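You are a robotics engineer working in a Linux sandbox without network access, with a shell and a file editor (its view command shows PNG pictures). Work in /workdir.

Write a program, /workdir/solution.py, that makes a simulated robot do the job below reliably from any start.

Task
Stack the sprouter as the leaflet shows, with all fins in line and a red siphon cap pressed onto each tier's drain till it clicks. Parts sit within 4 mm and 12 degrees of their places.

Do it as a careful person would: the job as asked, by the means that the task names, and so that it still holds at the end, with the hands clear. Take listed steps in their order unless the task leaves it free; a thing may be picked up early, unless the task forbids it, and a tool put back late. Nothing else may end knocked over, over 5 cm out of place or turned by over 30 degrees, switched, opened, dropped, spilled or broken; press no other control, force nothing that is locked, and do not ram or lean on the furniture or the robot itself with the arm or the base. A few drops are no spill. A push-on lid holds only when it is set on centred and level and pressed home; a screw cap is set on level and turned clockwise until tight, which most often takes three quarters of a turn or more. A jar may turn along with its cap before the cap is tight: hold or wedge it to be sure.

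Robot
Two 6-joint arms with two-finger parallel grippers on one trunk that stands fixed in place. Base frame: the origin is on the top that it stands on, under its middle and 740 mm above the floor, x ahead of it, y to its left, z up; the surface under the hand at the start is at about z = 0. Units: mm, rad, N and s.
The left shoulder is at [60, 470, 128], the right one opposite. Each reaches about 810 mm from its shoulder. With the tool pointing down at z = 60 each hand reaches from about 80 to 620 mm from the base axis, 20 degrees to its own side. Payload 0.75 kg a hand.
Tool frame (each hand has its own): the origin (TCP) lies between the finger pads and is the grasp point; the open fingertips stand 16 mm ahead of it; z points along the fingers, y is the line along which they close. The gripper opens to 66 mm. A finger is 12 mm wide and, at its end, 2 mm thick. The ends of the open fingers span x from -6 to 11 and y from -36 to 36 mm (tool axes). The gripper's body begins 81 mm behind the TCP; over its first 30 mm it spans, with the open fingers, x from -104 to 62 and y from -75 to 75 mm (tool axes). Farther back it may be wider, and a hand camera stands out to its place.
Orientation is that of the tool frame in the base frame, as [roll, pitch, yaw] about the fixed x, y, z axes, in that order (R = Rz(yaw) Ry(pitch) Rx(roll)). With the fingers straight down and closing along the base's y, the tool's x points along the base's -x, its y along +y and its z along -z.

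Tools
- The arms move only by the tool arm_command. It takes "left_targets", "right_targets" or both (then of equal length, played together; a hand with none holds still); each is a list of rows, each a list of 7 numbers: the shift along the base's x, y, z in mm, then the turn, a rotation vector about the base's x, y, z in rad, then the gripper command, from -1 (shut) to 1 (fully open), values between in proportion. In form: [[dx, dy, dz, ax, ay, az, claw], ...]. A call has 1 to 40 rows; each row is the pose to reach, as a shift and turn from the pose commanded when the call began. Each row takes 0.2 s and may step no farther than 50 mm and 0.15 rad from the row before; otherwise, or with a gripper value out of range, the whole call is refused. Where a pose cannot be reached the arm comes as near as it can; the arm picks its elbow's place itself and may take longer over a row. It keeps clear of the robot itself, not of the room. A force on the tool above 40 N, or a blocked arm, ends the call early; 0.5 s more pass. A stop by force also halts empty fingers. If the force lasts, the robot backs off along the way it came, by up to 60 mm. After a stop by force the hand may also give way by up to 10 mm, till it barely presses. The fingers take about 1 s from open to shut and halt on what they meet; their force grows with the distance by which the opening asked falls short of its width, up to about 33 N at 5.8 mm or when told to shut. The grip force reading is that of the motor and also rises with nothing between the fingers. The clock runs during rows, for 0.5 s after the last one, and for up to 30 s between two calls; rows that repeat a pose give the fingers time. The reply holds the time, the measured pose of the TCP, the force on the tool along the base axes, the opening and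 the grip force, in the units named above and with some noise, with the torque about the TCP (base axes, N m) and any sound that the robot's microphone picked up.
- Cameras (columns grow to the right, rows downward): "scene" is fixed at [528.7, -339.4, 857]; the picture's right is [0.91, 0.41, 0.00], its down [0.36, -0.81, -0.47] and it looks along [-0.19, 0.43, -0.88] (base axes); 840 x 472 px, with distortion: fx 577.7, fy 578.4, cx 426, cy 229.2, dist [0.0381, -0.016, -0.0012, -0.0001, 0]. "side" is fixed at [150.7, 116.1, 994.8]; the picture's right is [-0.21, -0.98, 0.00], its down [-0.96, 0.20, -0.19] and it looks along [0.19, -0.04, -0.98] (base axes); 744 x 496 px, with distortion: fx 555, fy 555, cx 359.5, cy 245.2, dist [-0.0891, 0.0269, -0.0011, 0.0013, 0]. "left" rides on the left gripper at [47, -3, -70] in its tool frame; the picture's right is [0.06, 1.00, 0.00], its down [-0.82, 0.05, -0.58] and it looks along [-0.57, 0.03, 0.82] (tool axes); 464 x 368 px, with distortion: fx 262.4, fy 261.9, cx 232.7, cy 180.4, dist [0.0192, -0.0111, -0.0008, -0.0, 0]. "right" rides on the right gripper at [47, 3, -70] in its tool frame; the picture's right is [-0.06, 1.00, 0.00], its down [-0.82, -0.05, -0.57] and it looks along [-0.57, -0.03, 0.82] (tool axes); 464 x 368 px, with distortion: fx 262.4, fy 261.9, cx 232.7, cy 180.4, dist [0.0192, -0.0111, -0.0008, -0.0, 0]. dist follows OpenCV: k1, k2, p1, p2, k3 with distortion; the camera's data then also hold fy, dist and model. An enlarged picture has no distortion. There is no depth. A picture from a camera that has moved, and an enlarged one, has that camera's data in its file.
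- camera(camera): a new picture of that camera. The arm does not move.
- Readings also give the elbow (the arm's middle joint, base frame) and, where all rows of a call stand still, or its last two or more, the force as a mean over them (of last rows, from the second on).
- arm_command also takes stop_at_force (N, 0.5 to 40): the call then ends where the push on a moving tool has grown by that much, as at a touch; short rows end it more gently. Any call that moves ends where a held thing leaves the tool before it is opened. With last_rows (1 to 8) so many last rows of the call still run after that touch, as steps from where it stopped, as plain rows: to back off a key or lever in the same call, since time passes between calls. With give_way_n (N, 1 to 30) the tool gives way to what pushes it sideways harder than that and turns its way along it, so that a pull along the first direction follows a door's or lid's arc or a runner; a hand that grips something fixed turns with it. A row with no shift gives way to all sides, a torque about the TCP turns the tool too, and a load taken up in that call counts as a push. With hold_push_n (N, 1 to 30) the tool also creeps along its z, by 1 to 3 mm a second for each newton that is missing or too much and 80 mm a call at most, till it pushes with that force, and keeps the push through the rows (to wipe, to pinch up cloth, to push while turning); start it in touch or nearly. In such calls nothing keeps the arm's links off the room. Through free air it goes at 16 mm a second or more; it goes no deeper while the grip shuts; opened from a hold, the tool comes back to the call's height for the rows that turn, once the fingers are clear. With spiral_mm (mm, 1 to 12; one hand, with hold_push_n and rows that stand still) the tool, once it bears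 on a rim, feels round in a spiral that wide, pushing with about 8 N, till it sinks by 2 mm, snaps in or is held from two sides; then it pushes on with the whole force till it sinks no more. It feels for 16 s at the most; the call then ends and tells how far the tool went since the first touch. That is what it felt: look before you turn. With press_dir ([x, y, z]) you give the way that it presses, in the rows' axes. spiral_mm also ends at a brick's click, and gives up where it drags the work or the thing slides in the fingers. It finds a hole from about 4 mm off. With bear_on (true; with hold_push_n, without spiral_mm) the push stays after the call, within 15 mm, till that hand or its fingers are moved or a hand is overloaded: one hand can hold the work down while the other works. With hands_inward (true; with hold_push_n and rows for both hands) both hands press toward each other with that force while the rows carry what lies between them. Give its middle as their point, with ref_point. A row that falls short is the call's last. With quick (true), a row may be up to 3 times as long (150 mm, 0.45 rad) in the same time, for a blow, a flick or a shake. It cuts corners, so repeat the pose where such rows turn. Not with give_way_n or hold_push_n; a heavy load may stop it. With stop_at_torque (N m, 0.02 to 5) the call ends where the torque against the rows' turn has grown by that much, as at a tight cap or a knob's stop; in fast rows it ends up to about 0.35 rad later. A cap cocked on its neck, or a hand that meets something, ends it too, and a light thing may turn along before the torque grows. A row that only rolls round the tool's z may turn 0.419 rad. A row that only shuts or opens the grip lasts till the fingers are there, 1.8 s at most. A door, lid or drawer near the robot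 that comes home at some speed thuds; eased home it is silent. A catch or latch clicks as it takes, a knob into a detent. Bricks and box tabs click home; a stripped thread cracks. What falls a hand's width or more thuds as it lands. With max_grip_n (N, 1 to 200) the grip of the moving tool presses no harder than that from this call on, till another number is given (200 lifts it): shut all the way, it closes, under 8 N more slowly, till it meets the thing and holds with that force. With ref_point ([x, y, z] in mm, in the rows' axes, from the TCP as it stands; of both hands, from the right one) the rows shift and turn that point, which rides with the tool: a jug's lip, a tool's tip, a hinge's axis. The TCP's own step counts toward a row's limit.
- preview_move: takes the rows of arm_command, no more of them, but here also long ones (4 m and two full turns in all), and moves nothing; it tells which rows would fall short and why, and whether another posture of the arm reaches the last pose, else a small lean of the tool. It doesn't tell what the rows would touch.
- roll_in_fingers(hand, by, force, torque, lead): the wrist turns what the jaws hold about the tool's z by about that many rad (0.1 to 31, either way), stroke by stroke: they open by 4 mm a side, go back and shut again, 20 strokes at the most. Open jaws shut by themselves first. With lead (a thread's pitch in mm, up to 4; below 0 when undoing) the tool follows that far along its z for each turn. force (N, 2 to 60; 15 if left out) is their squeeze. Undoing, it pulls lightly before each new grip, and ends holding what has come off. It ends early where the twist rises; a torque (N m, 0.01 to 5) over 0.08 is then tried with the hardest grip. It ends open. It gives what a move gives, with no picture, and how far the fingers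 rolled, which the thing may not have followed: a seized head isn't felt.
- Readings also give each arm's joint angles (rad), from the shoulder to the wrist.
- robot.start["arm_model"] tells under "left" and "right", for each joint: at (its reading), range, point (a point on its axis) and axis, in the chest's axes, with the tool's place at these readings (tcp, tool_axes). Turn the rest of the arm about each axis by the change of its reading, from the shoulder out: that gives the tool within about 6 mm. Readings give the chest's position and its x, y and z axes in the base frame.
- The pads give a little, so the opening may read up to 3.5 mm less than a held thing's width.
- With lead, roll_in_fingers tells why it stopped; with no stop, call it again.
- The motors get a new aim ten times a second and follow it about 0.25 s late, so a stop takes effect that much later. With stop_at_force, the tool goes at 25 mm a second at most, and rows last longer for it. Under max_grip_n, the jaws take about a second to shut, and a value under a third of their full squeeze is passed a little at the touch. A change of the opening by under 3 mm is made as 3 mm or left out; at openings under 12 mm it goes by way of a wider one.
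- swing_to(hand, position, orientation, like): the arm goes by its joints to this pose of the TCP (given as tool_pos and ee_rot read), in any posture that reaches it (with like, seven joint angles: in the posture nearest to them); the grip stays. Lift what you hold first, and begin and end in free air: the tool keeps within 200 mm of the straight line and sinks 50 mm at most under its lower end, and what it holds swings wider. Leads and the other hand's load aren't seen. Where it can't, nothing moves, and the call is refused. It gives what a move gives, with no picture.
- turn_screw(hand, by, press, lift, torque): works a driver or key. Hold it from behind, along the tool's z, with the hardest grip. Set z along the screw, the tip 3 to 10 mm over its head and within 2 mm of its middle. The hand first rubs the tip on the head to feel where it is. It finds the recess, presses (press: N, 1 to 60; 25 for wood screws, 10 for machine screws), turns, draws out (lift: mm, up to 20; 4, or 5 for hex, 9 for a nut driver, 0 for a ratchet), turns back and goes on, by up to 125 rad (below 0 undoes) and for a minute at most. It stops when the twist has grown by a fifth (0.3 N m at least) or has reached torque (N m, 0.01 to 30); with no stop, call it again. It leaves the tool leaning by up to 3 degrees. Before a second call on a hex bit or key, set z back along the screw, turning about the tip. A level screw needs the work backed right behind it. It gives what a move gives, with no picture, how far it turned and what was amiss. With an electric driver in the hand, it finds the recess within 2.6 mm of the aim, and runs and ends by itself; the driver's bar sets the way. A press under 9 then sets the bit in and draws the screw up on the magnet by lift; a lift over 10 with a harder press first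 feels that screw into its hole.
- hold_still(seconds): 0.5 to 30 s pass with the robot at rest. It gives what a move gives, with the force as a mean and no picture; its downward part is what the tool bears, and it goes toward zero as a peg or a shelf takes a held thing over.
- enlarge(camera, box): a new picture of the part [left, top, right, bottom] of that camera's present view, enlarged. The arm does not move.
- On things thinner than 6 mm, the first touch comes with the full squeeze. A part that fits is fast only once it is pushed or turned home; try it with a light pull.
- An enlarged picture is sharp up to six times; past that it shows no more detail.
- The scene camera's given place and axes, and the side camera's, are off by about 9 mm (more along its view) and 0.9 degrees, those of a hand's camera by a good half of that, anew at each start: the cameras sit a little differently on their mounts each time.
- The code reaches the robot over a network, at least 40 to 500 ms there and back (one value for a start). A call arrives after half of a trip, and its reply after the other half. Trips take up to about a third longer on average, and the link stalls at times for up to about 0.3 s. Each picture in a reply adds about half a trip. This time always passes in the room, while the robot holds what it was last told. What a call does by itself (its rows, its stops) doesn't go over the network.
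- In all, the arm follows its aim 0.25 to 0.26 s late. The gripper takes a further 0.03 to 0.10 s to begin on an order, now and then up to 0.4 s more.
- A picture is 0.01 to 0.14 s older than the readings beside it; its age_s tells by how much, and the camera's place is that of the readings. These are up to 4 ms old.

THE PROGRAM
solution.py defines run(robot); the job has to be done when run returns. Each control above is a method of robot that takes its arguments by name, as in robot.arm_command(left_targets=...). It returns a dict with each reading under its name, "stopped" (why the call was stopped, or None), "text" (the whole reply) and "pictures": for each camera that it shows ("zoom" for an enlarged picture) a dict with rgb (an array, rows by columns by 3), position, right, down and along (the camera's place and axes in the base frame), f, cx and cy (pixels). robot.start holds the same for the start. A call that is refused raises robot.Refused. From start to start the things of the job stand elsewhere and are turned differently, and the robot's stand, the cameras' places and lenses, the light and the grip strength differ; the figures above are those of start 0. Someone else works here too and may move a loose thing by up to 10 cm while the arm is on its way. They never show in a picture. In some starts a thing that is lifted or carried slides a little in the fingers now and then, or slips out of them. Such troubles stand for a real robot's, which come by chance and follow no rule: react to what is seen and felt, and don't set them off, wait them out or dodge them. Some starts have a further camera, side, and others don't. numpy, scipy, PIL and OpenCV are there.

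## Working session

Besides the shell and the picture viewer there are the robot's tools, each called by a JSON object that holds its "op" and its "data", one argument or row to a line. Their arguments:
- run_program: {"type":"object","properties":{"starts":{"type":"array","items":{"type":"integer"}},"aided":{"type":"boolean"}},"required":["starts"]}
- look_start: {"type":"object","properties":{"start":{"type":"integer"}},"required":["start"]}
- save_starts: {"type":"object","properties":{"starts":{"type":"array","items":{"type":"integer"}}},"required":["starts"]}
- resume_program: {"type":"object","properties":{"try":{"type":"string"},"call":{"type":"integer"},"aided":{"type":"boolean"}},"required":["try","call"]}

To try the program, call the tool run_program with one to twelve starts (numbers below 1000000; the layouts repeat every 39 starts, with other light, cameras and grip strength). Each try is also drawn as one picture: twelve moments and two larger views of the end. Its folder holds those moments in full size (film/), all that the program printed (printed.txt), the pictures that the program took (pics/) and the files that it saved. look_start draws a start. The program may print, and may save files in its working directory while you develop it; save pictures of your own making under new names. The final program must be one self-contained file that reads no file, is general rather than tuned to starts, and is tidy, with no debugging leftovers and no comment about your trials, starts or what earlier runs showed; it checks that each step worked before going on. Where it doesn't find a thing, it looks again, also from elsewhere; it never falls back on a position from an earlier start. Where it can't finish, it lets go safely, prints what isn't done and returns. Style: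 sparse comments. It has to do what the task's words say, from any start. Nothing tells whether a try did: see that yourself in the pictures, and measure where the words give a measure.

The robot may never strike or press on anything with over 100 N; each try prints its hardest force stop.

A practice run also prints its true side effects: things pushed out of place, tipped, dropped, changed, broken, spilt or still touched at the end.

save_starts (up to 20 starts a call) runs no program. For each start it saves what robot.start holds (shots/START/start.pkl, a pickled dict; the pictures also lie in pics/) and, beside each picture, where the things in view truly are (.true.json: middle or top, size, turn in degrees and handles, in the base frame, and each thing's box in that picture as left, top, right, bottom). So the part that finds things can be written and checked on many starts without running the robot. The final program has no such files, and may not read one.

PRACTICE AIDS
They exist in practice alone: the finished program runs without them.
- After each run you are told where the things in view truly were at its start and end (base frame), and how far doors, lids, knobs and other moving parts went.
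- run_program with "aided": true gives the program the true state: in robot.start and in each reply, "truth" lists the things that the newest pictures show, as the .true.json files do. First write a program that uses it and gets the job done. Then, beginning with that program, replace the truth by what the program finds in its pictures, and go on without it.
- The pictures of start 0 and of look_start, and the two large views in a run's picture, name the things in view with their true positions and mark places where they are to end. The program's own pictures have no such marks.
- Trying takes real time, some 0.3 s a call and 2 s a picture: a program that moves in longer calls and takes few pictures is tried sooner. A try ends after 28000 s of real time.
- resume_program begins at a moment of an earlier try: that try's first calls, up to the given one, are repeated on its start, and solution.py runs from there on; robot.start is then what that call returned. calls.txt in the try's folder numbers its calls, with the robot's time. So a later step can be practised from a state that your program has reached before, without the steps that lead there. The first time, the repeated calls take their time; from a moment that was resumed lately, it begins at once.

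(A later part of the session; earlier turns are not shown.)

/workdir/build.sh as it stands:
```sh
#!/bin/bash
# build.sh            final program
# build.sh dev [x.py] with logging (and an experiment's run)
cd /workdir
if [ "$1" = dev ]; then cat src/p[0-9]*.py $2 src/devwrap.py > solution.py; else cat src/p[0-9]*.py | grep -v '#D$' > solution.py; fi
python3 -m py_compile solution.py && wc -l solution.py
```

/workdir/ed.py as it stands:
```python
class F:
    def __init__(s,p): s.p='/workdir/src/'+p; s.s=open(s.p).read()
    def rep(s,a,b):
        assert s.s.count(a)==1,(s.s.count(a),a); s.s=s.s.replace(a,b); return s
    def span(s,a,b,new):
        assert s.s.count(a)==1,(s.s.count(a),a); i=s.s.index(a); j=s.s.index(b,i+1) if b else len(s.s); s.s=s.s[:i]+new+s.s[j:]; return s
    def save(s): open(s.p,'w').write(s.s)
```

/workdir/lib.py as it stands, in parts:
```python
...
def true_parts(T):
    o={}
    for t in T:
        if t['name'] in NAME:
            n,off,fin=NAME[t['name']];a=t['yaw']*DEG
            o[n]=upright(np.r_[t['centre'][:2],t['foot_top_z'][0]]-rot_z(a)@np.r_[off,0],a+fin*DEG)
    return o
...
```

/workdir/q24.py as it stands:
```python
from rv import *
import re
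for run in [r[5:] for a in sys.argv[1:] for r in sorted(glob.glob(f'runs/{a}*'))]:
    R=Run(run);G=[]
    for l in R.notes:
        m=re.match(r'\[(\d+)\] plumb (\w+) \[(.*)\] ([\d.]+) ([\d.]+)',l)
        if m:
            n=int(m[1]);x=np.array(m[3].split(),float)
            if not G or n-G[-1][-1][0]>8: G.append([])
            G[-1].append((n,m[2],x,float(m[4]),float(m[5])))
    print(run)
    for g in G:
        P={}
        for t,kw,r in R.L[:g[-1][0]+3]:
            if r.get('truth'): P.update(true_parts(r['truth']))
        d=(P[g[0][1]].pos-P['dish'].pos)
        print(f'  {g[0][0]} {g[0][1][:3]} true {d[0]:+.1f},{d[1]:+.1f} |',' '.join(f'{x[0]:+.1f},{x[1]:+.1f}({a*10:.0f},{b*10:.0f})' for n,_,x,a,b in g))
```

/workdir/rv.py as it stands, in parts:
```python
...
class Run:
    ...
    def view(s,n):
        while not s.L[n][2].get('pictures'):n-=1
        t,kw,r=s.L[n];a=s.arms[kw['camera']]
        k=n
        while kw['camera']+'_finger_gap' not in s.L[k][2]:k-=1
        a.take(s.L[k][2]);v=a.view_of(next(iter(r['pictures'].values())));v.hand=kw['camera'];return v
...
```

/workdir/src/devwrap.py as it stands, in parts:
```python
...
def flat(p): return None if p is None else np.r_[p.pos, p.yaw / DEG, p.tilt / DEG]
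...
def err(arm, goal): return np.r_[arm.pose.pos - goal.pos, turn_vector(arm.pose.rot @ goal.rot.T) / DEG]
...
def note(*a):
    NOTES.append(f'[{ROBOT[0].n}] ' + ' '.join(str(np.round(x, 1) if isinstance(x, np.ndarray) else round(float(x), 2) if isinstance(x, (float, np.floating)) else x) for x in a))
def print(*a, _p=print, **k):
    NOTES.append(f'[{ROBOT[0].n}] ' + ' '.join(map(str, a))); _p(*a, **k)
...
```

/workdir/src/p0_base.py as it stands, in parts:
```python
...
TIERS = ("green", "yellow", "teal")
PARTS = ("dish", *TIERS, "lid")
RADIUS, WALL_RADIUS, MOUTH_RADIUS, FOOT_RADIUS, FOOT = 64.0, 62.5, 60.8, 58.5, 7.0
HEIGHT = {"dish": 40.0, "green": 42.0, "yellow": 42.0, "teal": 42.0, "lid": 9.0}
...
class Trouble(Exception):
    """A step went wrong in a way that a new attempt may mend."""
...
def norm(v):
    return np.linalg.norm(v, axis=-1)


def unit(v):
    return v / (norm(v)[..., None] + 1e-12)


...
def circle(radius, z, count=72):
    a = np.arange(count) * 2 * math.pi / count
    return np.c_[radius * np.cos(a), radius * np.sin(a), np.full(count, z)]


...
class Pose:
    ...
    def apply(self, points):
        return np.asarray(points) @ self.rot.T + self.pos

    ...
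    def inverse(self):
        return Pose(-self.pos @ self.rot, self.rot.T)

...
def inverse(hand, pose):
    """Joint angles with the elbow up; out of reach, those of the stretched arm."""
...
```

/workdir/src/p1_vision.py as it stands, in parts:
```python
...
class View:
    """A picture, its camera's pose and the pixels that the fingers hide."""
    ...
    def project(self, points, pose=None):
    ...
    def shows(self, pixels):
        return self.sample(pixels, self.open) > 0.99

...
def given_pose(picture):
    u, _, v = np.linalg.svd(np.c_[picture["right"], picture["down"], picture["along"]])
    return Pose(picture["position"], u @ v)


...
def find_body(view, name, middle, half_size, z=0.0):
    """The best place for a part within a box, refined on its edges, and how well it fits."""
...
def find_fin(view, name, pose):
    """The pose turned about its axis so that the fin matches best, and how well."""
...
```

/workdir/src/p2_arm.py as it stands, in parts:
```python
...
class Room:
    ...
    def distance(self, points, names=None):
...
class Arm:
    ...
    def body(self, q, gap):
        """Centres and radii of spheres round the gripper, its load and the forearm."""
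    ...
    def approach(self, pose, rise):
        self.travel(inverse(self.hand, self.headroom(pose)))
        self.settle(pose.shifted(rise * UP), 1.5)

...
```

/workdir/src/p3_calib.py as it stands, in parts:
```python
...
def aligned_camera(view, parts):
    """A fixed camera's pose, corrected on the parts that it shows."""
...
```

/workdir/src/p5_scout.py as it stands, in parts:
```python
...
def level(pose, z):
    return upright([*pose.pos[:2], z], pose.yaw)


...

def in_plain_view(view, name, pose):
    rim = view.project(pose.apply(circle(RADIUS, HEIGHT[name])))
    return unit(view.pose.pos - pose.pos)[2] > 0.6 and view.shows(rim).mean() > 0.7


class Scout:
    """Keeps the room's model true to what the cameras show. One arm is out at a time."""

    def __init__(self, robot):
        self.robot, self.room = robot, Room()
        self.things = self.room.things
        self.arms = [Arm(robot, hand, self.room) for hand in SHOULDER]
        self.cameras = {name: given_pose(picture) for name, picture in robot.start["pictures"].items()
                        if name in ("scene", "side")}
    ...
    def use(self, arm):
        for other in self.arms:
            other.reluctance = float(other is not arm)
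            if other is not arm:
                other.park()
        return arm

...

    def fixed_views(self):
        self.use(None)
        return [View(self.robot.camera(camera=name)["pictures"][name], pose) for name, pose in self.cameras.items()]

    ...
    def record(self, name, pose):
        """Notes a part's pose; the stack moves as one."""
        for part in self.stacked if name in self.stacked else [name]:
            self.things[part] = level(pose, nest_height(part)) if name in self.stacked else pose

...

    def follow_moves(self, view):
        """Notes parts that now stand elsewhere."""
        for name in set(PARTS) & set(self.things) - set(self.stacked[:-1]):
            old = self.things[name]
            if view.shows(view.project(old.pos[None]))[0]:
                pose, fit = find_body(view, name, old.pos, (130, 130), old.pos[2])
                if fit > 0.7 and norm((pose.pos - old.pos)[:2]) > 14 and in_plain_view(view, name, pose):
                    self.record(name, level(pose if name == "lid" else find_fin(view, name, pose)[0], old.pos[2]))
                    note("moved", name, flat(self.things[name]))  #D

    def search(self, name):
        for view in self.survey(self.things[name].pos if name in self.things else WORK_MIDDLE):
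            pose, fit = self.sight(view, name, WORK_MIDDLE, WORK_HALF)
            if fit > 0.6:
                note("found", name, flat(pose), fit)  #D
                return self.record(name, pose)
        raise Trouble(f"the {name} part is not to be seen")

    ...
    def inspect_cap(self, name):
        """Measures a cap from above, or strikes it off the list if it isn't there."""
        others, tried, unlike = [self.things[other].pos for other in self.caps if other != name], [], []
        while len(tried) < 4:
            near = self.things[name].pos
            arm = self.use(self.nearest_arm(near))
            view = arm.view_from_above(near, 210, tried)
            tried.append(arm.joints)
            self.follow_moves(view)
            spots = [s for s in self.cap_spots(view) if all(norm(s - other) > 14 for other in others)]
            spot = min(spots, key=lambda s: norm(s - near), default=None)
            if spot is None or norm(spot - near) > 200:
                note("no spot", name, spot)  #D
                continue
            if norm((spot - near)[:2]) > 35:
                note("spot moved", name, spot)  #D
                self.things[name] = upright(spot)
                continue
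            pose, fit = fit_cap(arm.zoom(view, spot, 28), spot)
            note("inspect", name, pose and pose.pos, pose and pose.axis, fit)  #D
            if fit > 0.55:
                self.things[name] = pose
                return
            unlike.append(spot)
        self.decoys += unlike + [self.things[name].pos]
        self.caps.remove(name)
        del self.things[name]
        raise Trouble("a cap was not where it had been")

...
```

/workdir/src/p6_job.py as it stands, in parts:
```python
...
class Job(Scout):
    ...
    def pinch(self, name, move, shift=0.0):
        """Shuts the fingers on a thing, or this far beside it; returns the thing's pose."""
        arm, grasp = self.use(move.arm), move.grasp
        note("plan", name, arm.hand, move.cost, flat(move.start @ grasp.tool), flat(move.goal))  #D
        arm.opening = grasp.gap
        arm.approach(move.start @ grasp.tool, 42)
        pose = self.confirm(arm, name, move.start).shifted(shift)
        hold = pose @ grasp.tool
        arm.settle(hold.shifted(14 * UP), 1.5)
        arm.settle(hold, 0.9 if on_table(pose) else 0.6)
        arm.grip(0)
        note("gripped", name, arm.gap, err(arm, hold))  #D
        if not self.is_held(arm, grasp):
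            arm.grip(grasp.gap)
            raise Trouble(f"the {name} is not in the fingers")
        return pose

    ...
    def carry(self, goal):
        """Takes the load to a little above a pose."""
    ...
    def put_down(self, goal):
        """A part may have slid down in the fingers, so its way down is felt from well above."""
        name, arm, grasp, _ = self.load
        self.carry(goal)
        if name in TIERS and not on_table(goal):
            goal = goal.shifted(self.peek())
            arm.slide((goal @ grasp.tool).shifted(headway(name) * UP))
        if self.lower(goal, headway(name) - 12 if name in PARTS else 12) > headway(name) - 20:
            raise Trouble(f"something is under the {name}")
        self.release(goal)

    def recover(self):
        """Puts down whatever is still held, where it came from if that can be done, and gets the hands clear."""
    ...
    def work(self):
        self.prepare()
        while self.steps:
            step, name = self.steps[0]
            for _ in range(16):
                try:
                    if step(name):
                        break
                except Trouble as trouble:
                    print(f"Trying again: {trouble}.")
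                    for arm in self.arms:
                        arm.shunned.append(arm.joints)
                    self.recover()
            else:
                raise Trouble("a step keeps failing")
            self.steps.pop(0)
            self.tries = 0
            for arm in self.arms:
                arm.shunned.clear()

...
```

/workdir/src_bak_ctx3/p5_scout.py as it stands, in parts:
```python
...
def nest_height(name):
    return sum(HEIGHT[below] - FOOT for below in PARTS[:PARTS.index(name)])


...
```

```bash
cd /workdir; python3 - <<'E'
from ed import F
F('p5_scout.py').rep('''        others, tried, unlike = [self.things[other].pos for other in self.caps if other != name], [], []
''','''        others = [self.things[other].pos for other in self.caps if other != name]
        tried, doubted = [], [self.things[name].pos]
''').rep('''            if norm((spot - near)[:2]) > 35:
                note("spot moved", name, spot)  #D
''','''            doubted.append(spot)
            if norm((spot - near)[:2]) > 35:
                note("spot moved", name, spot)  #D
''').rep('''            unlike.append(spot)
        self.decoys += unlike + [self.things[name].pos]
''','''        self.decoys += doubted
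''').rep('''    def fixed_views(self):
        self.use(None)
        return [View''','''    def fixed_views(self, park=True):
        if park:
            self.use(None)
        return [View''').span('''    def follow_moves(self, view):''','''    def search(self''','''    def follow_moves(self, view):
        """Notes parts that now stand elsewhere; returns their names."""
        moved = []
        for name in set(PARTS) & set(self.things) - set(self.stacked[:-1]):
            old = self.things[name]
            if view.shows(view.project(old.pos[None]))[0]:
                pose, fit = find_body(view, name, old.pos, (130, 130), old.pos[2])
                if fit > 0.7 and norm((pose.pos - old.pos)[:2]) > 14 and in_plain_view(view, name, pose):
                    self.record(name, level(pose if name == "lid" else find_fin(view, name, pose)[0], old.pos[2]))
                    moved.append(name)
                    note("moved", name, flat(self.things[name]))  #D
        return moved

''').save()
E
cat > q32.py <<'E'
# how well do fixed cameras follow parts (arm in the way or not)?
from rv import *
import collections
S=collections.Counter()
for run in sorted(glob.glob('runs/02[23]*')):
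    R=Run(run[5:]);st=R.L[0][2];T0=true_parts(st['truth'])
    v=View(st['pictures']['scene'],given_pose(st['pictures']['scene']));cam=aligned_camera(v,T0)
    out=[];rows=[]
    ns=[n for n,(t,kw,r) in enumerate(R.L) if t=='camera' and kw['camera']=='scene' and n>55][::3]
    for n in ns:
        r=R.L[n][2];v=View(r['pictures']['scene'],cam);T=true_parts(r['truth'])
        stack=[k for k in PARTS if k in T and 'dish' in T and norm((T[k].pos-T['dish'].pos)[:2])<8 and abs(T[k].pos[2]-nest_height(k))<3]
        for k,p in T.items():
            if k in stack[:-1] or (k not in stack and p.pos[2]>3): continue
            pose,fit=find_body(v,k,p.pos+[50,-40,0],(130,130),p.pos[2])
            e=norm((pose.pos-p.pos)[:2]) if pose else 0
            pv=pose is not None and in_plain_view(v,k,pose)
            rows.append((fit,e,pv))
            if fit>.55 and e>10: out.append((n,k,round(fit,2),round(e),pv))
    a=np.array(rows,float)
    print(run[5:],cam.pos.round(),'n',len(a),'fit>.7 %.2f >.55 %.2f plain %.2f'%((a[:,0]>.7).mean(),(a[:,0]>.55).mean(),a[:,2].mean()),'err95 %.1f'%np.percentile(a[a[:,0]>.55,1],95),out)
E
timeout 560 python3 q32.py
```

```text
022_start58 [121. 790. 728.] n 36 fit>.7 0.69 >.55 0.75 plain 0.81 err95 5.9 []
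022_start61 [ -15. -277.  881.] n 37 fit>.7 0.86 >.55 0.95 plain 1.00 err95 4.6 []
022_start62 [  -8. -460.  932.] n 37 fit>.7 0.81 >.55 0.86 plain 0.97 err95 2.6 []
022_start63 [-351. -507. 1466.] n 37 fit>.7 0.73 >.55 0.89 plain 0.97 err95 2.2 [(75, 'dish', np.float64(0.56), 221, np.True_)]
022_start64 [462. 659. 840.] n 37 fit>.7 0.76 >.55 0.97 plain 1.00 err95 10.3 [(568, 'teal', np.float64(0.8), 11, np.True_), (610, 'teal', np.float64(0.84), 12, np.True_), (677, 'teal', np.float64(0.8), 10, np.True_)]
022_start65 [173. 705. 740.] n 35 fit>.7 0.49 >.55 0.63 plain 0.94 err95 6.0 []
022_start68 [-228. -667. 1189.] n 35 fit>.7 0.83 >.55 0.89 plain 0.97 err95 4.1 []
022_start69 [101. 851. 596.] n 33 fit>.7 0.85 >.55 0.94 plain 0.42 err95 6.4 []
022_start71 [ 365. 1106.  865.] n 37 fit>.7 0.57 >.55 0.70 plain 0.76 err95 7.3 []
022_start72 [  -1. 1145.  788.] n 40 fit>.7 0.60 >.55 0.78 plain 0.30 err95 6.6 []
023_start72 [  -1. 1145.  788.] n 41 fit>.7 0.63 >.55 0.80 plain 0.29 err95 6.5 []
023_start73 [409. 820. 720.] n 35 fit>.7 0.71 >.55 0.77 plain 0.94 err95 8.1 [(636, 'teal', np.float64(0.75), 11, np.True_)]
023_start74 [607. 750. 644.] n 37 fit>.7 0.86 >.55 0.92 plain 0.92 err95 8.5 []
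023_start75 [ 228. -324.  820.] n 36 fit>.7 0.83 >.55 0.86 plain 0.94 err95 2.7 []
023_start76 [ 201. 1014.  927.] n 35 fit>.7 0.71 >.55 0.74 plain 0.91 err95 8.8 []
023_start77 [ -21. -494. 1128.] n 37 fit>.7 0.62 >.55 0.81 plain 1.00 err95 3.8 []
023_start80 [169. 864. 610.] n 36 fit>.7 0.89 >.55 0.94 plain 0.56 err95 11.8 [(485, 'teal', np.float64(0.88), 11, np.False_), (591, 'teal', np.float64(0.84), 12, np.False_), (660, 'teal', np.float64(0.85), 13, np.False_)]
023_start81 [ 191. -405.  862.] n 35 fit>.7 0.77 >.55 0.83 plain 1.00 err95 4.0 []
023_start82 [-211. -673. 1197.] n 33 fit>.7 0.76 >.55 0.88 plain 0.94 err95 2.4 []
023_start88 [-179. -365.  680.] n 37 fit>.7 0.59 >.55 0.70 plain 0.92 err95 2.7 []
```

```bash
cd /workdir; python3 - <<'E'
from ed import F
F('p5_scout.py').span('''def in_plain_view(''','''class Scout''','''def stands_elsewhere(view, name, pose, old):
    """Whether a sighting is farther from the old place than this view can err."""
    rim, way = view.project(pose.apply(circle(RADIUS, HEIGHT[name]))), view.pose.pos - pose.pos
    error = 14 if unit(way)[2] > 0.6 and norm(way) < 600 else 24
    return unit(way)[2] > 0.45 and view.shows(rim).mean() > 0.7 and norm((pose.pos - old.pos)[:2]) > error


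''').rep('''fit > 0.7 and norm((pose.pos - old.pos)[:2]) > 14 and in_plain_view(view, name, pose):''','''fit > 0.7 and stands_elsewhere(view, name, pose, old):''').rep('''    def search(self, name):''','''    def glance(self, arm, tool):
        """Checks with the fixed cameras that the way down to a tool pose is still as planned."""
        moved = [name for view in self.fixed_views(park=False) for name in self.follow_moves(view)]
        centres, radii = arm.body(inverse(arm.hand, tool), arm.span)
        if moved and (self.stacked[-1] in moved or (self.room.distance(centres, moved) - radii).min() < 15):
            raise Trouble(f"the {moved[0]} part has been moved")

    def search(self, name):''').save()
F('p6_job.py').rep('''        arm.approach(move.start @ grasp.tool, 42)
''','''        arm.approach(move.start @ grasp.tool, 42)
        self.glance(arm, move.start @ grasp.tool)
''').rep('''        self.carry(goal)
        if name in TIERS''','''        self.carry(goal)
        self.glance(arm, goal @ grasp.tool)
        if name in TIERS''').rep('''                        arm.shunned.append(arm.joints)
                    self.recover()
''','''                        arm.shunned.append(arm.joints)
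                    self.recover()
                    with contextlib.suppress(Trouble):
                        for view in self.fixed_views():
                            self.follow_moves(view)
''').save()
E
sed -n '/== 023_start77/p' /dev/null; awk '/plumb|placed|gripped (green|yellow|teal|lid)/' runs/023_start77/notes.txt | cut -c1-120; python3 q24.py 023_start77 | tail -12 | cut -c1-150
```

```text
[71] gripped green 1.7 [ 0.8 -0.2 -0.6  0.2 -0.   0.3]
[97] placed green [-0.2 -1.2  0.   0.1  0.6]
[221] plumb green [ 0.3  0.6 33. ] 0.71 1.0
[224] plumb green [-0.1  0.7 33. ] 0.93 1.0
[249] gripped yellow 1.7 [ 0.7 -0.7  1.3 -0.2 -0.3 -0.1]
[278] placed yellow [ 1.8  0.8  0.  -0.7  0.6]
[416] plumb yellow [-1.9  1.3 68. ] 0.92 0.96
[419] plumb yellow [-1.9  1.  68. ] 0.87 1.0
[430] gripped yellow 1.7 [-0.3  0.5 -0.3  0.3  0.   0.2]
[438] plumb yellow [-0.8 -0.6 68. ] 0.7 0.98
[441] plumb yellow [-1.4 -0.5 68. ] 0.93 0.92
[458] gripped teal 1.7 [-0.2 -0.2  0.4 -0.1 -0.1 -0. ]
[488] placed teal [ 1.1 -2.6  0.2  0.1  0.7]
[618] plumb teal [ -2.6   1.7 103. ] 0.75 1.0
[621] plumb teal [ -2.7   1.8 103. ] 0.83 1.0
[634] gripped teal 1.7 [ 0.2  0.1  0.   0.4  0.1 -0. ]
[642] plumb teal [ -0.1  -0.6 103. ] 0.71 1.0
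[645] plumb teal [ -0.8  -0.5 103. ] 0.88 0.96
[671] gripped lid 22.4 [-0.4  0.7 -0.7 -0.   0.4  0.2]
[697] placed lid [-0.2  0.3 -0.4 -2.4  0.5]
[702] plumb lid [ -1.   -0.7 138. ] 0.94 0.94
[705] plumb lid [ -0.9  -0.7 138. ] 0.88 0.92
023_start77
  221 gre true -1.0,+0.0 | +0.3,+0.6(7,10) -0.1,+0.7(9,10)
  416 yel true -2.7,-0.3 | -1.9,+1.3(9,10) -1.9,+1.0(9,10)
  438 yel true -1.7,-2.2 | -0.8,-0.6(7,10) -1.4,-0.5(9,9)
  618 tea true -4.0,+0.2 | -2.6,+1.7(8,10) -2.7,+1.8(8,10)
  642 tea true -2.0,-1.8 | -0.1,-0.6(7,10) -0.8,-0.5(9,10)
  702 lid true -1.9,-2.1 | -1.0,-0.7(9,9) -0.9,-0.7(9,9)
```

```bash
cd /workdir; ./build.sh dev
```

```text
1902 solution.py
```

{"op": "run_program", "data": {
  "starts": [76,100,101,102,103,104,105,106,107,108,109,110],
  "aided": true
}}

```text
start 76: the program ran to its end; ended at 995 s after 699 calls; force stops 0; side effects: none; picture: runs/024_start76/film.png
truly, at the start (base frame, mm): drip dish middle [261.0, 90.0, 20.0], turned 131.0 degrees; wheat tier middle [238.0, -101.0, 21.0], turned -78.0 degrees; lentil tier middle [475.0, 208.0, 21.0], turned -40.0 degrees; radish tier middle [154.0, 291.0, 21.0], turned -158.0 degrees; sprouter lid middle [458.0, -8.0, 17.0], turned -85.0 degrees; siphon cap middle [358.0, -121.0, 9.0], turned 128.0 degrees; siphon cap middle [447.0, -149.0, 9.0], turned -57.0 degrees; siphon cap middle [359.0, 335.0, 9.0], turned -98.0 degrees; pineapple cube middle [319.0, -255.0, 25.0], turned -89.0 degrees; carrot stub middle [382.0, -254.0, 19.0], turned -89.0 degrees; cucumber round middle [445.0, -252.0, 24.0], turned -69.0 degrees; apple wedge middle [253.0, -252.0, 18.0], turned -68.0 degrees; kale floret middle [510.0, -252.0, 23.0], turned -85.0 degrees;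 pineapple cube middle [318.0, -326.0, 25.0], turned -66.0 degrees; carrot stub middle [381.0, -325.0, 19.0], turned -111.0 degrees; shallow foil pan middle [382.0, -325.0, 11.0], turned -90.0 degrees
truly, at the end (base frame, mm): drip dish middle [261.0, 90.0, 20.0], turned 131.0 degrees; wheat tier middle [262.0, 90.0, 54.0], turned 131.0 degrees; lentil tier middle [255.0, 88.0, 89.0], turned -110.0 degrees; radish tier middle [260.0, 84.0, 124.0], turned 10.0 degrees; sprouter lid middle [254.0, 83.0, 155.0], turned -95.0 degrees; apple wedge middle [256.0, -397.0, 18.0], turned -109.0 degrees; pineapple cube middle [316.0, -395.0, 25.0], turned -105.0 degrees; apple wedge middle [253.0, -326.0, 18.0], turned -108.0 degrees; pineapple cube middle [318.0, -326.0, 25.0], turned -66.0 degrees; carrot stub middle [382.0, -395.0, 19.0], turned -70.0 degrees; week box middle [324.0, -650.0, 30.0], turned -90.0 degrees; carrot stub middle [381.0, -325.0, 19.0], turned -111.0 degrees; cucumber round middle [445.0, -397.0, 24.0], turned -70.0 degrees; shallow foil pan middle [382.0, -325.0, 11.0], turned -90.0 degrees; pineapple cube middle [319.0, -255.0, 25.0], turned -89.0 degrees; apple wedge middle [253.0, -252.0, 18.0], turned -68.0 degrees
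Trying again: a cap was not where it had been.
The sprouter is stacked and all three caps are on.
calls 699

start 100: the program ran to its end; ended at 1166 s after 925 calls; force stops 0; side effects: none; picture: runs/024_start100/film.png
truly, at the start (base frame, mm): drip dish middle [289.0, 139.0, 20.0], turned -86.0 degrees; wheat tier middle [213.0, -82.0, 21.0], turned -112.0 degrees; lentil tier middle [475.0, 194.0, 21.0], turned -40.0 degrees; radish tier middle [223.0, 320.0, 21.0], turned 62.0 degrees; sprouter lid middle [452.0, 7.0, 17.0], turned -87.0 degrees; siphon cap middle [554.0, -159.0, 9.0], turned 8.0 degrees; siphon cap middle [367.0, -118.0, 9.0], turned 175.0 degrees; siphon cap middle [556.0, 379.0, 9.0], turned -100.0 degrees; pineapple cube middle [319.0, -255.0, 25.0], turned -89.0 degrees; carrot stub middle [382.0, -254.0, 19.0], turned -89.0 degrees; apple wedge middle [253.0, -252.0, 18.0], turned -68.0 degrees; cucumber round middle [445.0, -252.0, 24.0], turned -69.0 degrees; pineapple cube middle [318.0, -326.0, 25.0], turned -66.0 degrees; kale floret middle [510.0, -252.0, 23.0], turned -85.0 degrees; carrot stub middle [381.0, -325.0, 19.0], turned -111.0 degrees; shallow foil pan middle [382.0, -325.0, 11.0], turned -90.0 degrees
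truly, at the end (base frame, mm): drip dish middle [288.0, 141.0, 20.0], turned -87.0 degrees; wheat tier middle [287.0, 142.0, 54.0], turned -87.0 degrees; lentil tier middle [293.0, 139.0, 89.0], turned 32.0 degrees; radish tier middle [293.0, 144.0, 124.0], turned 150.0 degrees; sprouter lid middle [299.0, 140.0, 155.0], turned -87.0 degrees; apple wedge middle [256.0, -397.0, 18.0], turned -109.0 degrees; pineapple cube middle [316.0, -395.0, 25.0], turned -105.0 degrees; apple wedge middle [253.0, -326.0, 18.0], turned -108.0 degrees; pineapple cube middle [318.0, -326.0, 25.0], turned -66.0 degrees; carrot stub middle [382.0, -395.0, 19.0], turned -70.0 degrees; week box middle [324.0, -650.0, 30.0], turned -90.0 degrees; carrot stub middle [381.0, -325.0, 19.0], turned -111.0 degrees; cucumber round middle [445.0, -397.0, 24.0], turned -70.0 degrees; apple wedge middle [253.0, -252.0, 18.0], turned -68.0 degrees; shallow foil pan middle [382.0, -325.0, 11.0], turned -90.0 degrees; shot cap middle [258.0, 695.0, 8.0], turned 90.0 degrees
Trying again: the cap missed the drain.
The sprouter is stacked and all three caps are on.
calls 925

start 101: the program ran to its end; ended at 904 s after 705 calls; force stops 0; side effects: none; picture: runs/024_start101/film.png
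truly, at the start (base frame, mm): drip dish middle [274.0, 106.0, 20.0], turned -97.0 degrees; wheat tier middle [244.0, -80.0, 21.0], turned -157.0 degrees; lentil tier middle [450.0, 370.0, 21.0], turned 117.0 degrees; radish tier middle [239.0, 325.0, 21.0], turned -177.0 degrees; sprouter lid middle [439.0, 2.0, 17.0], turned -90.0 degrees; siphon cap middle [351.0, 235.0, 9.0], turned 175.0 degrees; siphon cap middle [406.0, 124.0, 9.0], turned 83.0 degrees; siphon cap middle [154.0, 197.0, 9.0], turned 46.0 degrees; carrot stub middle [382.0, -395.0, 19.0], turned -70.0 degrees; cucumber round middle [445.0, -397.0, 24.0], turned -70.0 degrees; pineapple cube middle [316.0, -395.0, 25.0], turned -105.0 degrees; kale floret middle [510.0, -398.0, 23.0], turned -108.0 degrees; carrot stub middle [381.0, -325.0, 19.0], turned -111.0 degrees; cucumber round middle [446.0, -324.0, 24.0], turned -103.0 degrees; pineapple cube middle [318.0, -326.0, 25.0], turned -66.0 degrees; apple wedge middle [255.0, -397.0, 18.0], turned -109.0 degrees
truly, at the end (base frame, mm): drip dish middle [274.0, 106.0, 20.0], turned -97.0 degrees; wheat tier middle [273.0, 105.0, 54.0], turned -98.0 degrees; lentil tier middle [279.0, 102.0, 89.0], turned 22.0 degrees; radish tier middle [280.0, 109.0, 124.0], turned 142.0 degrees; sprouter lid middle [286.0, 106.0, 155.0], turned -98.0 degrees; apple wedge middle [255.0, -397.0, 18.0], turned -109.0 degrees; pineapple cube middle [316.0, -395.0, 25.0], turned -105.0 degrees; apple wedge middle [253.0, -326.0, 18.0], turned -108.0 degrees; pineapple cube middle [318.0, -326.0, 25.0], turned -66.0 degrees; carrot stub middle [382.0, -395.0, 19.0], turned -70.0 degrees; week box middle [324.0, -650.0, 30.0], turned -90.0 degrees; carrot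 stub middle [381.0, -325.0, 19.0], turned -111.0 degrees; cucumber round middle [445.0, -397.0, 24.0], turned -70.0 degrees; shallow foil pan middle [382.0, -325.0, 11.0], turned -90.0 degrees; pineapple cube middle [319.0, -255.0, 25.0], turned -89.0 degrees; apple wedge middle [253.0, -252.0, 18.0], turned -68.0 degrees
The sprouter is stacked and all three caps are on.
calls 705

start 102: the program ran to its end; ended at 1117 s after 779 calls; force stops 0; side effects: none; picture: runs/024_start102/film.png
truly, at the start (base frame, mm): drip dish middle [276.0, 100.0, 20.0], turned -54.0 degrees; wheat tier middle [250.0, -96.0, 21.0], turned -177.0 degrees; lentil tier middle [475.0, 194.0, 21.0], turned -40.0 degrees; radish tier middle [255.0, 348.0, 21.0], turned 163.0 degrees; sprouter lid middle [479.0, -20.0, 17.0], turned -84.0 degrees; siphon cap middle [378.0, -54.0, 9.0], turned -26.0 degrees; siphon cap middle [480.0, -141.0, 9.0], turned 133.0 degrees; siphon cap middle [315.0, 229.0, 9.0], turned 66.0 degrees; pineapple cube middle [319.0, -255.0, 25.0], turned -89.0 degrees; carrot stub middle [382.0, -254.0, 19.0], turned -89.0 degrees; apple wedge middle [253.0, -252.0, 18.0], turned -68.0 degrees; cucumber round middle [445.0, -252.0, 24.0], turned -69.0 degrees; kale floret middle [510.0, -252.0, 23.0], turned -85.0 degrees; pineapple cube middle [318.0, -326.0, 25.0], turned -66.0 degrees; carrot stub middle [381.0, -325.0, 19.0], turned -111.0 degrees; shallow foil pan middle [382.0, -325.0, 11.0], turned -90.0 degrees
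truly, at the end (base frame, mm): drip dish middle [276.0, 99.0, 20.0], turned -55.0 degrees; wheat tier middle [277.0, 98.0, 54.0], turned -54.0 degrees; lentil tier middle [284.0, 100.0, 89.0], turned 66.0 degrees; radish tier middle [280.0, 106.0, 124.0], turned -174.0 degrees; sprouter lid middle [287.0, 106.0, 155.0], turned -100.0 degrees; apple wedge middle [256.0, -397.0, 18.0], turned -109.0 degrees; pineapple cube middle [316.0, -395.0, 25.0], turned -105.0 degrees; apple wedge middle [253.0, -326.0, 18.0], turned -108.0 degrees; pineapple cube middle [318.0, -326.0, 25.0], turned -66.0 degrees; carrot stub middle [382.0, -395.0, 19.0], turned -70.0 degrees; week box middle [324.0, -650.0, 30.0], turned -90.0 degrees; carrot stub middle [381.0, -325.0, 19.0], turned -111.0 degrees; cucumber round middle [445.0, -397.0, 24.0], turned -70.0 degrees; shallow foil pan middle [382.0, -325.0, 11.0], turned -90.0 degrees; apple wedge middle [253.0, -252.0, 18.0], turned -68.0 degrees; pineapple cube middle [319.0, -255.0, 25.0], turned -89.0 degrees
Trying again: the cap 1 is not in the fingers.
The sprouter is stacked and all three caps are on.
calls 779

start 103: the program ran to its end; ended at 1168 s after 830 calls; force stops 0; side effects: none; picture: runs/024_start103/film.png
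truly, at the start (base frame, mm): drip dish middle [294.0, 95.0, 20.0], turned -86.0 degrees; wheat tier middle [249.0, -93.0, 21.0], turned -77.0 degrees; lentil tier middle [475.0, 194.0, 21.0], turned -40.0 degrees; radish tier middle [308.0, 325.0, 21.0], turned 140.0 degrees; sprouter lid middle [470.0, -15.0, 17.0], turned -104.0 degrees; siphon cap middle [550.0, -172.0, 9.0], turned 140.0 degrees; siphon cap middle [480.0, -156.0, 9.0], turned -68.0 degrees; siphon cap middle [454.0, 349.0, 9.0], turned 125.0 degrees; pineapple cube middle [319.0, -255.0, 25.0], turned -89.0 degrees; carrot stub middle [381.0, -254.0, 19.0], turned -89.0 degrees; apple wedge middle [253.0, -252.0, 18.0], turned -68.0 degrees; cucumber round middle [445.0, -252.0, 24.0], turned -69.0 degrees; pineapple cube middle [318.0, -326.0, 25.0], turned -66.0 degrees; carrot stub middle [381.0, -325.0, 19.0], turned -111.0 degrees; kale floret middle [510.0, -253.0, 23.0], turned -85.0 degrees; apple wedge middle [253.0, -326.0, 18.0], turned -108.0 degrees
truly, at the end (base frame, mm): drip dish middle [297.0, 95.0, 20.0], turned -87.0 degrees; wheat tier middle [298.0, 95.0, 54.0], turned -88.0 degrees; lentil tier middle [303.0, 93.0, 89.0], turned 32.0 degrees; radish tier middle [303.0, 99.0, 124.0], turned 154.0 degrees; sprouter lid middle [310.0, 96.0, 155.0], turned -131.0 degrees; siphon cap middle [295.0, 68.0, 123.0], turned 50.0 degrees; apple wedge middle [255.0, -397.0, 18.0], turned -109.0 degrees; pineapple cube middle [316.0, -395.0, 25.0], turned -105.0 degrees; apple wedge middle [253.0, -326.0, 18.0], turned -108.0 degrees; carrot stub middle [382.0, -395.0, 19.0], turned -70.0 degrees; pineapple cube middle [318.0, -326.0, 25.0], turned -66.0 degrees; week box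 middle [324.0, -650.0, 30.0], turned -90.0 degrees; carrot stub middle [381.0, -325.0, 19.0], turned -111.0 degrees; cucumber round middle [445.0, -397.0, 24.0], turned -70.0 degrees; shallow foil pan middle [382.0, -325.0, 11.0], turned -90.0 degrees; pineapple cube middle [319.0, -255.0, 25.0], turned -89.0 degrees
Trying again: the green has moved.
The sprouter is stacked and all three caps are on.
calls 830

start 104: the program ran to its end; ended at 1057 s after 808 calls; force stops 0; side effects: none; picture: runs/024_start104/film.png
truly, at the start (base frame, mm): drip dish middle [257.0, 84.0, 20.0], turned -96.0 degrees; wheat tier middle [274.0, -93.0, 21.0], turned -167.0 degrees; lentil tier middle [475.0, 194.0, 21.0], turned -40.0 degrees; radish tier middle [162.0, 257.0, 21.0], turned -17.0 degrees; sprouter lid middle [466.0, 11.0, 17.0], turned -85.0 degrees; siphon cap middle [516.0, -89.0, 9.0], turned 76.0 degrees; siphon cap middle [515.0, -170.0, 9.0], turned -107.0 degrees; siphon cap middle [434.0, 334.0, 9.0], turned -106.0 degrees; pineapple cube middle [319.0, -255.0, 25.0], turned -89.0 degrees; apple wedge middle [253.0, -252.0, 18.0], turned -68.0 degrees; carrot stub middle [382.0, -254.0, 19.0], turned -89.0 degrees; cucumber round middle [445.0, -252.0, 24.0], turned -69.0 degrees; pineapple cube middle [318.0, -326.0, 25.0], turned -66.0 degrees; sprouter leaflet middle [669.0, 100.0, 133.0], turned -90.0 degrees; apple wedge middle [253.0, -326.0, 18.0], turned -108.0 degrees; carrot stub middle [381.0, -325.0, 19.0], turned -111.0 degrees
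truly, at the end (base frame, mm): drip dish middle [256.0, 85.0, 20.0], turned -97.0 degrees; wheat tier middle [256.0, 85.0, 54.0], turned -94.0 degrees; lentil tier middle [261.0, 80.0, 89.0], turned 25.0 degrees; radish tier middle [261.0, 85.0, 124.0], turned 146.0 degrees; sprouter lid middle [267.0, 81.0, 155.0], turned -95.0 degrees; siphon cap middle [249.0, 56.0, 123.0], turned -111.0 degrees; apple wedge middle [256.0, -397.0, 18.0], turned -109.0 degrees; pineapple cube middle [316.0, -395.0, 25.0], turned -105.0 degrees; apple wedge middle [253.0, -326.0, 18.0], turned -108.0 degrees; pineapple cube middle [318.0, -326.0, 25.0], turned -66.0 degrees; carrot stub middle [382.0, -395.0, 19.0], turned -70.0 degrees; week box middle [324.0, -650.0, 30.0], turned -90.0 degrees; carrot stub middle [381.0, -325.0, 19.0], turned -111.0 degrees; cucumber round middle [445.0, -397.0, 24.0], turned -70.0 degrees; shallow foil pan middle [382.0, -325.0, 11.0], turned -90.0 degrees; pineapple cube middle [319.0, -255.0, 25.0], turned -89.0 degrees
Trying again: the green has moved.
Trying again: something is in the way of the right hand.
The sprouter is stacked and all three caps are on.
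calls 808

start 105: the program ran to its end; ended at 1139 s after 755 calls; force stops 0; side effects: none; picture: runs/024_start105/film.png
truly, at the start (base frame, mm): drip dish middle [267.0, 115.0, 20.0], turned -84.0 degrees; wheat tier middle [181.0, -74.0, 21.0], turned -128.0 degrees; lentil tier middle [475.0, 194.0, 21.0], turned -40.0 degrees; radish tier middle [232.0, 410.0, 21.0], turned -74.0 degrees; sprouter lid middle [490.0, 8.0, 17.0], turned -91.0 degrees; siphon cap middle [492.0, -116.0, 9.0], turned 28.0 degrees; siphon cap middle [587.0, -146.0, 9.0], turned 122.0 degrees; siphon cap middle [479.0, 368.0, 9.0], turned -22.0 degrees; carrot stub middle [382.0, -395.0, 19.0], turned -70.0 degrees; cucumber round middle [445.0, -397.0, 24.0], turned -70.0 degrees; pineapple cube middle [316.0, -395.0, 25.0], turned -105.0 degrees; kale floret middle [510.0, -398.0, 23.0], turned -108.0 degrees; carrot stub middle [381.0, -325.0, 19.0], turned -111.0 degrees; cucumber round middle [446.0, -324.0, 24.0], turned -103.0 degrees; pineapple cube middle [318.0, -326.0, 25.0], turned -66.0 degrees; apple wedge middle [255.0, -397.0, 18.0], turned -109.0 degrees
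truly, at the end (base frame, mm): drip dish middle [267.0, 115.0, 20.0], turned -84.0 degrees; wheat tier middle [266.0, 114.0, 54.0], turned -84.0 degrees; lentil tier middle [273.0, 111.0, 89.0], turned 35.0 degrees; radish tier middle [273.0, 118.0, 124.0], turned 155.0 degrees; sprouter lid middle [280.0, 115.0, 155.0], turned -85.0 degrees; apple wedge middle [255.0, -397.0, 18.0], turned -109.0 degrees; pineapple cube middle [316.0, -395.0, 25.0], turned -105.0 degrees; apple wedge middle [253.0, -326.0, 18.0], turned -108.0 degrees; pineapple cube middle [318.0, -326.0, 25.0], turned -66.0 degrees; carrot stub middle [382.0, -395.0, 19.0], turned -70.0 degrees; week box middle [324.0, -650.0, 30.0], turned -90.0 degrees; carrot stub middle [381.0, -325.0, 19.0], turned -111.0 degrees; cucumber round middle [445.0, -397.0, 24.0], turned -70.0 degrees; shallow foil pan middle [382.0, -325.0, 11.0], turned -90.0 degrees; apple wedge middle [253.0, -252.0, 18.0], turned -68.0 degrees; pineapple cube middle [319.0, -255.0, 25.0], turned -89.0 degrees
Trying again: a cap was not where it had been.
The sprouter is stacked and all three caps are on.
calls 755

start 106: the program ran to its end; ended at 916 s after 741 calls; force stops 0; side effects: none; picture: runs/024_start106/film.png
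truly, at the start (base frame, mm): drip dish middle [294.0, 111.0, 20.0], turned -90.0 degrees; wheat tier middle [198.0, -79.0, 21.0], turned 112.0 degrees; lentil tier middle [475.0, 194.0, 21.0], turned -40.0 degrees; radish tier middle [267.0, 294.0, 21.0], turned 32.0 degrees; sprouter lid middle [410.0, -89.0, 17.0], turned -115.0 degrees; siphon cap middle [538.0, -106.0, 9.0], turned -5.0 degrees; siphon cap middle [583.0, -166.0, 9.0], turned -149.0 degrees; siphon cap middle [410.0, 424.0, 9.0], turned -85.0 degrees; pineapple cube middle [319.0, -255.0, 25.0], turned -89.0 degrees; carrot stub middle [382.0, -254.0, 19.0], turned -89.0 degrees; apple wedge middle [253.0, -252.0, 18.0], turned -68.0 degrees; cucumber round middle [445.0, -252.0, 24.0], turned -69.0 degrees; kale floret middle [510.0, -252.0, 23.0], turned -85.0 degrees; pineapple cube middle [318.0, -326.0, 25.0], turned -66.0 degrees; carrot stub middle [381.0, -325.0, 19.0], turned -111.0 degrees; shallow foil pan middle [382.0, -325.0, 11.0], turned -90.0 degrees
truly, at the end (base frame, mm): drip dish middle [295.0, 110.0, 20.0], turned -90.0 degrees; wheat tier middle [294.0, 109.0, 54.0], turned -90.0 degrees; lentil tier middle [300.0, 106.0, 89.0], turned 29.0 degrees; radish tier middle [300.0, 113.0, 124.0], turned 150.0 degrees; sprouter lid middle [305.0, 110.0, 155.0], turned -46.0 degrees; apple wedge middle [256.0, -397.0, 18.0], turned -109.0 degrees; pineapple cube middle [316.0, -395.0, 25.0], turned -105.0 degrees; apple wedge middle [253.0, -326.0, 18.0], turned -108.0 degrees; pineapple cube middle [318.0, -326.0, 25.0], turned -66.0 degrees; carrot stub middle [382.0, -395.0, 19.0], turned -70.0 degrees; week box middle [324.0, -650.0, 30.0], turned -90.0 degrees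; carrot stub middle [381.0, -325.0, 19.0], turned -111.0 degrees; cucumber round middle [445.0, -397.0, 24.0], turned -70.0 degrees; shallow foil pan middle [382.0, -325.0, 11.0], turned -90.0 degrees; apple wedge middle [253.0, -252.0, 18.0], turned -68.0 degrees; pineapple cube middle [319.0, -255.0, 25.0], turned -89.0 degrees
The sprouter is stacked and all three caps are on.
calls 741

start 107: the program ran to its end; ended at 976 s after 699 calls; force stops 0; side effects: none; picture: runs/024_start107/film.png
truly, at the start (base frame, mm): drip dish middle [258.0, 114.0, 20.0], turned -94.0 degrees; wheat tier middle [299.0, -86.0, 21.0], turned 110.0 degrees; lentil tier middle [463.0, 256.0, 21.0], turned -57.0 degrees; radish tier middle [144.0, 316.0, 21.0], turned 36.0 degrees; sprouter lid middle [490.0, -9.0, 17.0], turned -93.0 degrees; siphon cap middle [433.0, -108.0, 9.0], turned 107.0 degrees; siphon cap middle [422.0, -155.0, 9.0], turned 7.0 degrees; siphon cap middle [325.0, 337.0, 9.0], turned 56.0 degrees; carrot stub middle [382.0, -395.0, 19.0], turned -70.0 degrees; cucumber round middle [445.0, -397.0, 24.0], turned -70.0 degrees; pineapple cube middle [316.0, -395.0, 25.0], turned -105.0 degrees; kale floret middle [510.0, -398.0, 23.0], turned -108.0 degrees; carrot stub middle [381.0, -325.0, 19.0], turned -111.0 degrees; cucumber round middle [446.0, -324.0, 24.0], turned -103.0 degrees; pineapple cube middle [318.0, -326.0, 25.0], turned -66.0 degrees; apple wedge middle [255.0, -397.0, 18.0], turned -109.0 degrees
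truly, at the end (base frame, mm): drip dish middle [258.0, 114.0, 20.0], turned -94.0 degrees; wheat tier middle [257.0, 114.0, 54.0], turned -95.0 degrees; lentil tier middle [263.0, 111.0, 89.0], turned 26.0 degrees; radish tier middle [263.0, 118.0, 124.0], turned 145.0 degrees; sprouter lid middle [269.0, 114.0, 155.0], turned -94.0 degrees; siphon cap middle [251.0, 89.0, 123.0], turned -69.0 degrees; apple wedge middle [255.0, -397.0, 18.0], turned -109.0 degrees; pineapple cube middle [316.0, -395.0, 25.0], turned -105.0 degrees; pineapple cube middle [318.0, -326.0, 25.0], turned -66.0 degrees; carrot stub middle [382.0, -395.0, 19.0], turned -70.0 degrees; apple wedge middle [253.0, -326.0, 18.0], turned -108.0 degrees; week box middle [324.0, -650.0, 30.0], turned -90.0 degrees; carrot stub middle [381.0, -325.0, 19.0], turned -111.0 degrees; cucumber round middle [445.0, -397.0, 24.0], turned -70.0 degrees; shallow foil pan middle [382.0, -325.0, 11.0], turned -90.0 degrees; pineapple cube middle [319.0, -255.0, 25.0], turned -89.0 degrees
The sprouter is stacked and all three caps are on.
calls 699

start 108: the program ran to its end; ended at 1042 s after 712 calls; force stops 0; side effects: none; picture: runs/024_start108/film.png
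truly, at the start (base frame, mm): drip dish middle [287.0, 155.0, 20.0], turned -78.0 degrees; wheat tier middle [196.0, -41.0, 21.0], turned 67.0 degrees; lentil tier middle [475.0, 244.0, 21.0], turned -40.0 degrees; radish tier middle [295.0, 386.0, 21.0], turned 90.0 degrees; sprouter lid middle [469.0, 37.0, 17.0], turned -88.0 degrees; siphon cap middle [532.0, -99.0, 9.0], turned -27.0 degrees; siphon cap middle [339.0, 5.0, 9.0], turned 121.0 degrees; siphon cap middle [399.0, 387.0, 9.0], turned -91.0 degrees; pineapple cube middle [319.0, -205.0, 25.0], turned -89.0 degrees; apple wedge middle [253.0, -202.0, 18.0], turned -68.0 degrees; carrot stub middle [382.0, -204.0, 19.0], turned -89.0 degrees; cucumber round middle [445.0, -202.0, 24.0], turned -69.0 degrees; pineapple cube middle [318.0, -276.0, 25.0], turned -66.0 degrees; apple wedge middle [253.0, -276.0, 18.0], turned -108.0 degrees; carrot stub middle [381.0, -275.0, 19.0], turned -111.0 degrees; shallow foil pan middle [382.0, -275.0, 11.0], turned -90.0 degrees
truly, at the end (base frame, mm): drip dish middle [288.0, 155.0, 20.0], turned -79.0 degrees; wheat tier middle [289.0, 155.0, 54.0], turned -78.0 degrees; lentil tier middle [295.0, 152.0, 89.0], turned 42.0 degrees; radish tier middle [293.0, 158.0, 124.0], turned 163.0 degrees; sprouter lid middle [298.0, 157.0, 155.0], turned -78.0 degrees; siphon cap middle [290.0, 126.0, 123.0], turned -3.0 degrees; apple wedge middle [256.0, -347.0, 18.0], turned -109.0 degrees; week box middle [324.0, -600.0, 30.0], turned -90.0 degrees; pineapple cube middle [316.0, -345.0, 25.0], turned -105.0 degrees; carrot stub middle [382.0, -345.0, 19.0], turned -70.0 degrees; apple wedge middle [253.0, -276.0, 18.0], turned -108.0 degrees; pineapple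 cube middle [318.0, -276.0, 25.0], turned -66.0 degrees; cucumber round middle [445.0, -347.0, 24.0], turned -70.0 degrees; carrot stub middle [381.0, -275.0, 19.0], turned -111.0 degrees; shallow foil pan middle [382.0, -275.0, 11.0], turned -90.0 degrees; apple wedge middle [253.0, -202.0, 18.0], turned -68.0 degrees
The sprouter is stacked and all three caps are on.
calls 712

start 109: the program ran to its end; ended at 897 s after 714 calls; force stops 0; side effects: none; picture: runs/024_start109/film.png
truly, at the start (base frame, mm): drip dish middle [288.0, 118.0, 20.0], turned -84.0 degrees; wheat tier middle [217.0, -82.0, 21.0], turned -165.0 degrees; lentil tier middle [475.0, 194.0, 21.0], turned -40.0 degrees; radish tier middle [268.0, 299.0, 21.0], turned -16.0 degrees; sprouter lid middle [454.0, -18.0, 17.0], turned -91.0 degrees; siphon cap middle [348.0, -100.0, 9.0], turned 51.0 degrees; siphon cap middle [541.0, -158.0, 9.0], turned 62.0 degrees; siphon cap middle [439.0, 322.0, 9.0], turned 165.0 degrees; pineapple cube middle [319.0, -255.0, 25.0], turned -89.0 degrees; carrot stub middle [382.0, -254.0, 19.0], turned -89.0 degrees; apple wedge middle [253.0, -252.0, 18.0], turned -68.0 degrees; cucumber round middle [445.0, -252.0, 24.0], turned -69.0 degrees; pineapple cube middle [318.0, -326.0, 25.0], turned -66.0 degrees; carrot stub middle [381.0, -325.0, 19.0], turned -111.0 degrees; kale floret middle [510.0, -252.0, 23.0], turned -85.0 degrees; apple wedge middle [253.0, -326.0, 18.0], turned -108.0 degrees
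truly, at the end (base frame, mm): drip dish middle [288.0, 118.0, 20.0], turned -84.0 degrees; wheat tier middle [287.0, 118.0, 54.0], turned -84.0 degrees; lentil tier middle [292.0, 115.0, 89.0], turned 37.0 degrees; radish tier middle [292.0, 121.0, 124.0], turned 156.0 degrees; sprouter lid middle [299.0, 118.0, 155.0], turned -84.0 degrees; siphon cap middle [285.0, 90.0, 123.0], turned 9.0 degrees; apple wedge middle [256.0, -397.0, 18.0], turned -109.0 degrees; pineapple cube middle [316.0, -395.0, 25.0], turned -105.0 degrees; apple wedge middle [253.0, -326.0, 18.0], turned -108.0 degrees; pineapple cube middle [318.0, -326.0, 25.0], turned -66.0 degrees; carrot stub middle [382.0, -395.0, 19.0], turned -70.0 degrees; week box middle [324.0, -650.0, 30.0], turned -90.0 degrees; carrot stub middle [381.0, -325.0, 19.0], turned -111.0 degrees; cucumber round middle [445.0, -397.0, 24.0], turned -70.0 degrees; shallow foil pan middle [382.0, -325.0, 11.0], turned -90.0 degrees; apple wedge middle [253.0, -252.0, 18.0], turned -68.0 degrees
The sprouter is stacked and all three caps are on.
calls 714

start 110: the program ran to its end; ended at 1198 s after 816 calls; force stops 0; side effects: none; picture: runs/024_start110/film.png
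truly, at the start (base frame, mm): drip dish middle [244.0, 88.0, 20.0], turned 29.0 degrees; wheat tier middle [266.0, -93.0, 21.0], turned -87.0 degrees; lentil tier middle [474.0, 225.0, 21.0], turned -38.0 degrees; radish tier middle [241.0, 291.0, 21.0], turned -149.0 degrees; sprouter lid middle [452.0, 17.0, 17.0], turned -91.0 degrees; siphon cap middle [513.0, -157.0, 9.0], turned -173.0 degrees; siphon cap middle [426.0, -86.0, 9.0], turned -153.0 degrees; siphon cap middle [440.0, 397.0, 9.0], turned 63.0 degrees; pineapple cube middle [319.0, -255.0, 25.0], turned -89.0 degrees; carrot stub middle [382.0, -254.0, 19.0], turned -89.0 degrees; apple wedge middle [253.0, -252.0, 18.0], turned -68.0 degrees; cucumber round middle [445.0, -252.0, 24.0], turned -69.0 degrees; kale floret middle [510.0, -252.0, 23.0], turned -85.0 degrees; pineapple cube middle [318.0, -326.0, 25.0], turned -66.0 degrees; carrot stub middle [381.0, -325.0, 19.0], turned -111.0 degrees; shallow foil pan middle [382.0, -325.0, 11.0], turned -90.0 degrees
truly, at the end (base frame, mm): drip dish middle [243.0, 88.0, 20.0], turned 28.0 degrees; wheat tier middle [242.0, 87.0, 54.0], turned 28.0 degrees; lentil tier middle [243.0, 94.0, 89.0], turned 148.0 degrees; radish tier middle [237.0, 91.0, 124.0], turned -92.0 degrees; sprouter lid middle [238.0, 97.0, 155.0], turned -108.0 degrees; apple wedge middle [256.0, -397.0, 18.0], turned -109.0 degrees; pineapple cube middle [316.0, -395.0, 25.0], turned -105.0 degrees; apple wedge middle [253.0, -326.0, 18.0], turned -108.0 degrees; pineapple cube middle [318.0, -326.0, 25.0], turned -66.0 degrees; carrot stub middle [382.0, -395.0, 19.0], turned -70.0 degrees; week box middle [324.0, -650.0, 30.0], turned -90.0 degrees; carrot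 stub middle [381.0, -325.0, 19.0], turned -111.0 degrees; cucumber round middle [445.0, -397.0, 24.0], turned -70.0 degrees; shallow foil pan middle [382.0, -325.0, 11.0], turned -90.0 degrees; apple wedge middle [253.0, -252.0, 18.0], turned -68.0 degrees; pineapple cube middle [319.0, -255.0, 25.0], turned -89.0 degrees
The sprouter is stacked and all three caps are on.
calls 816
```

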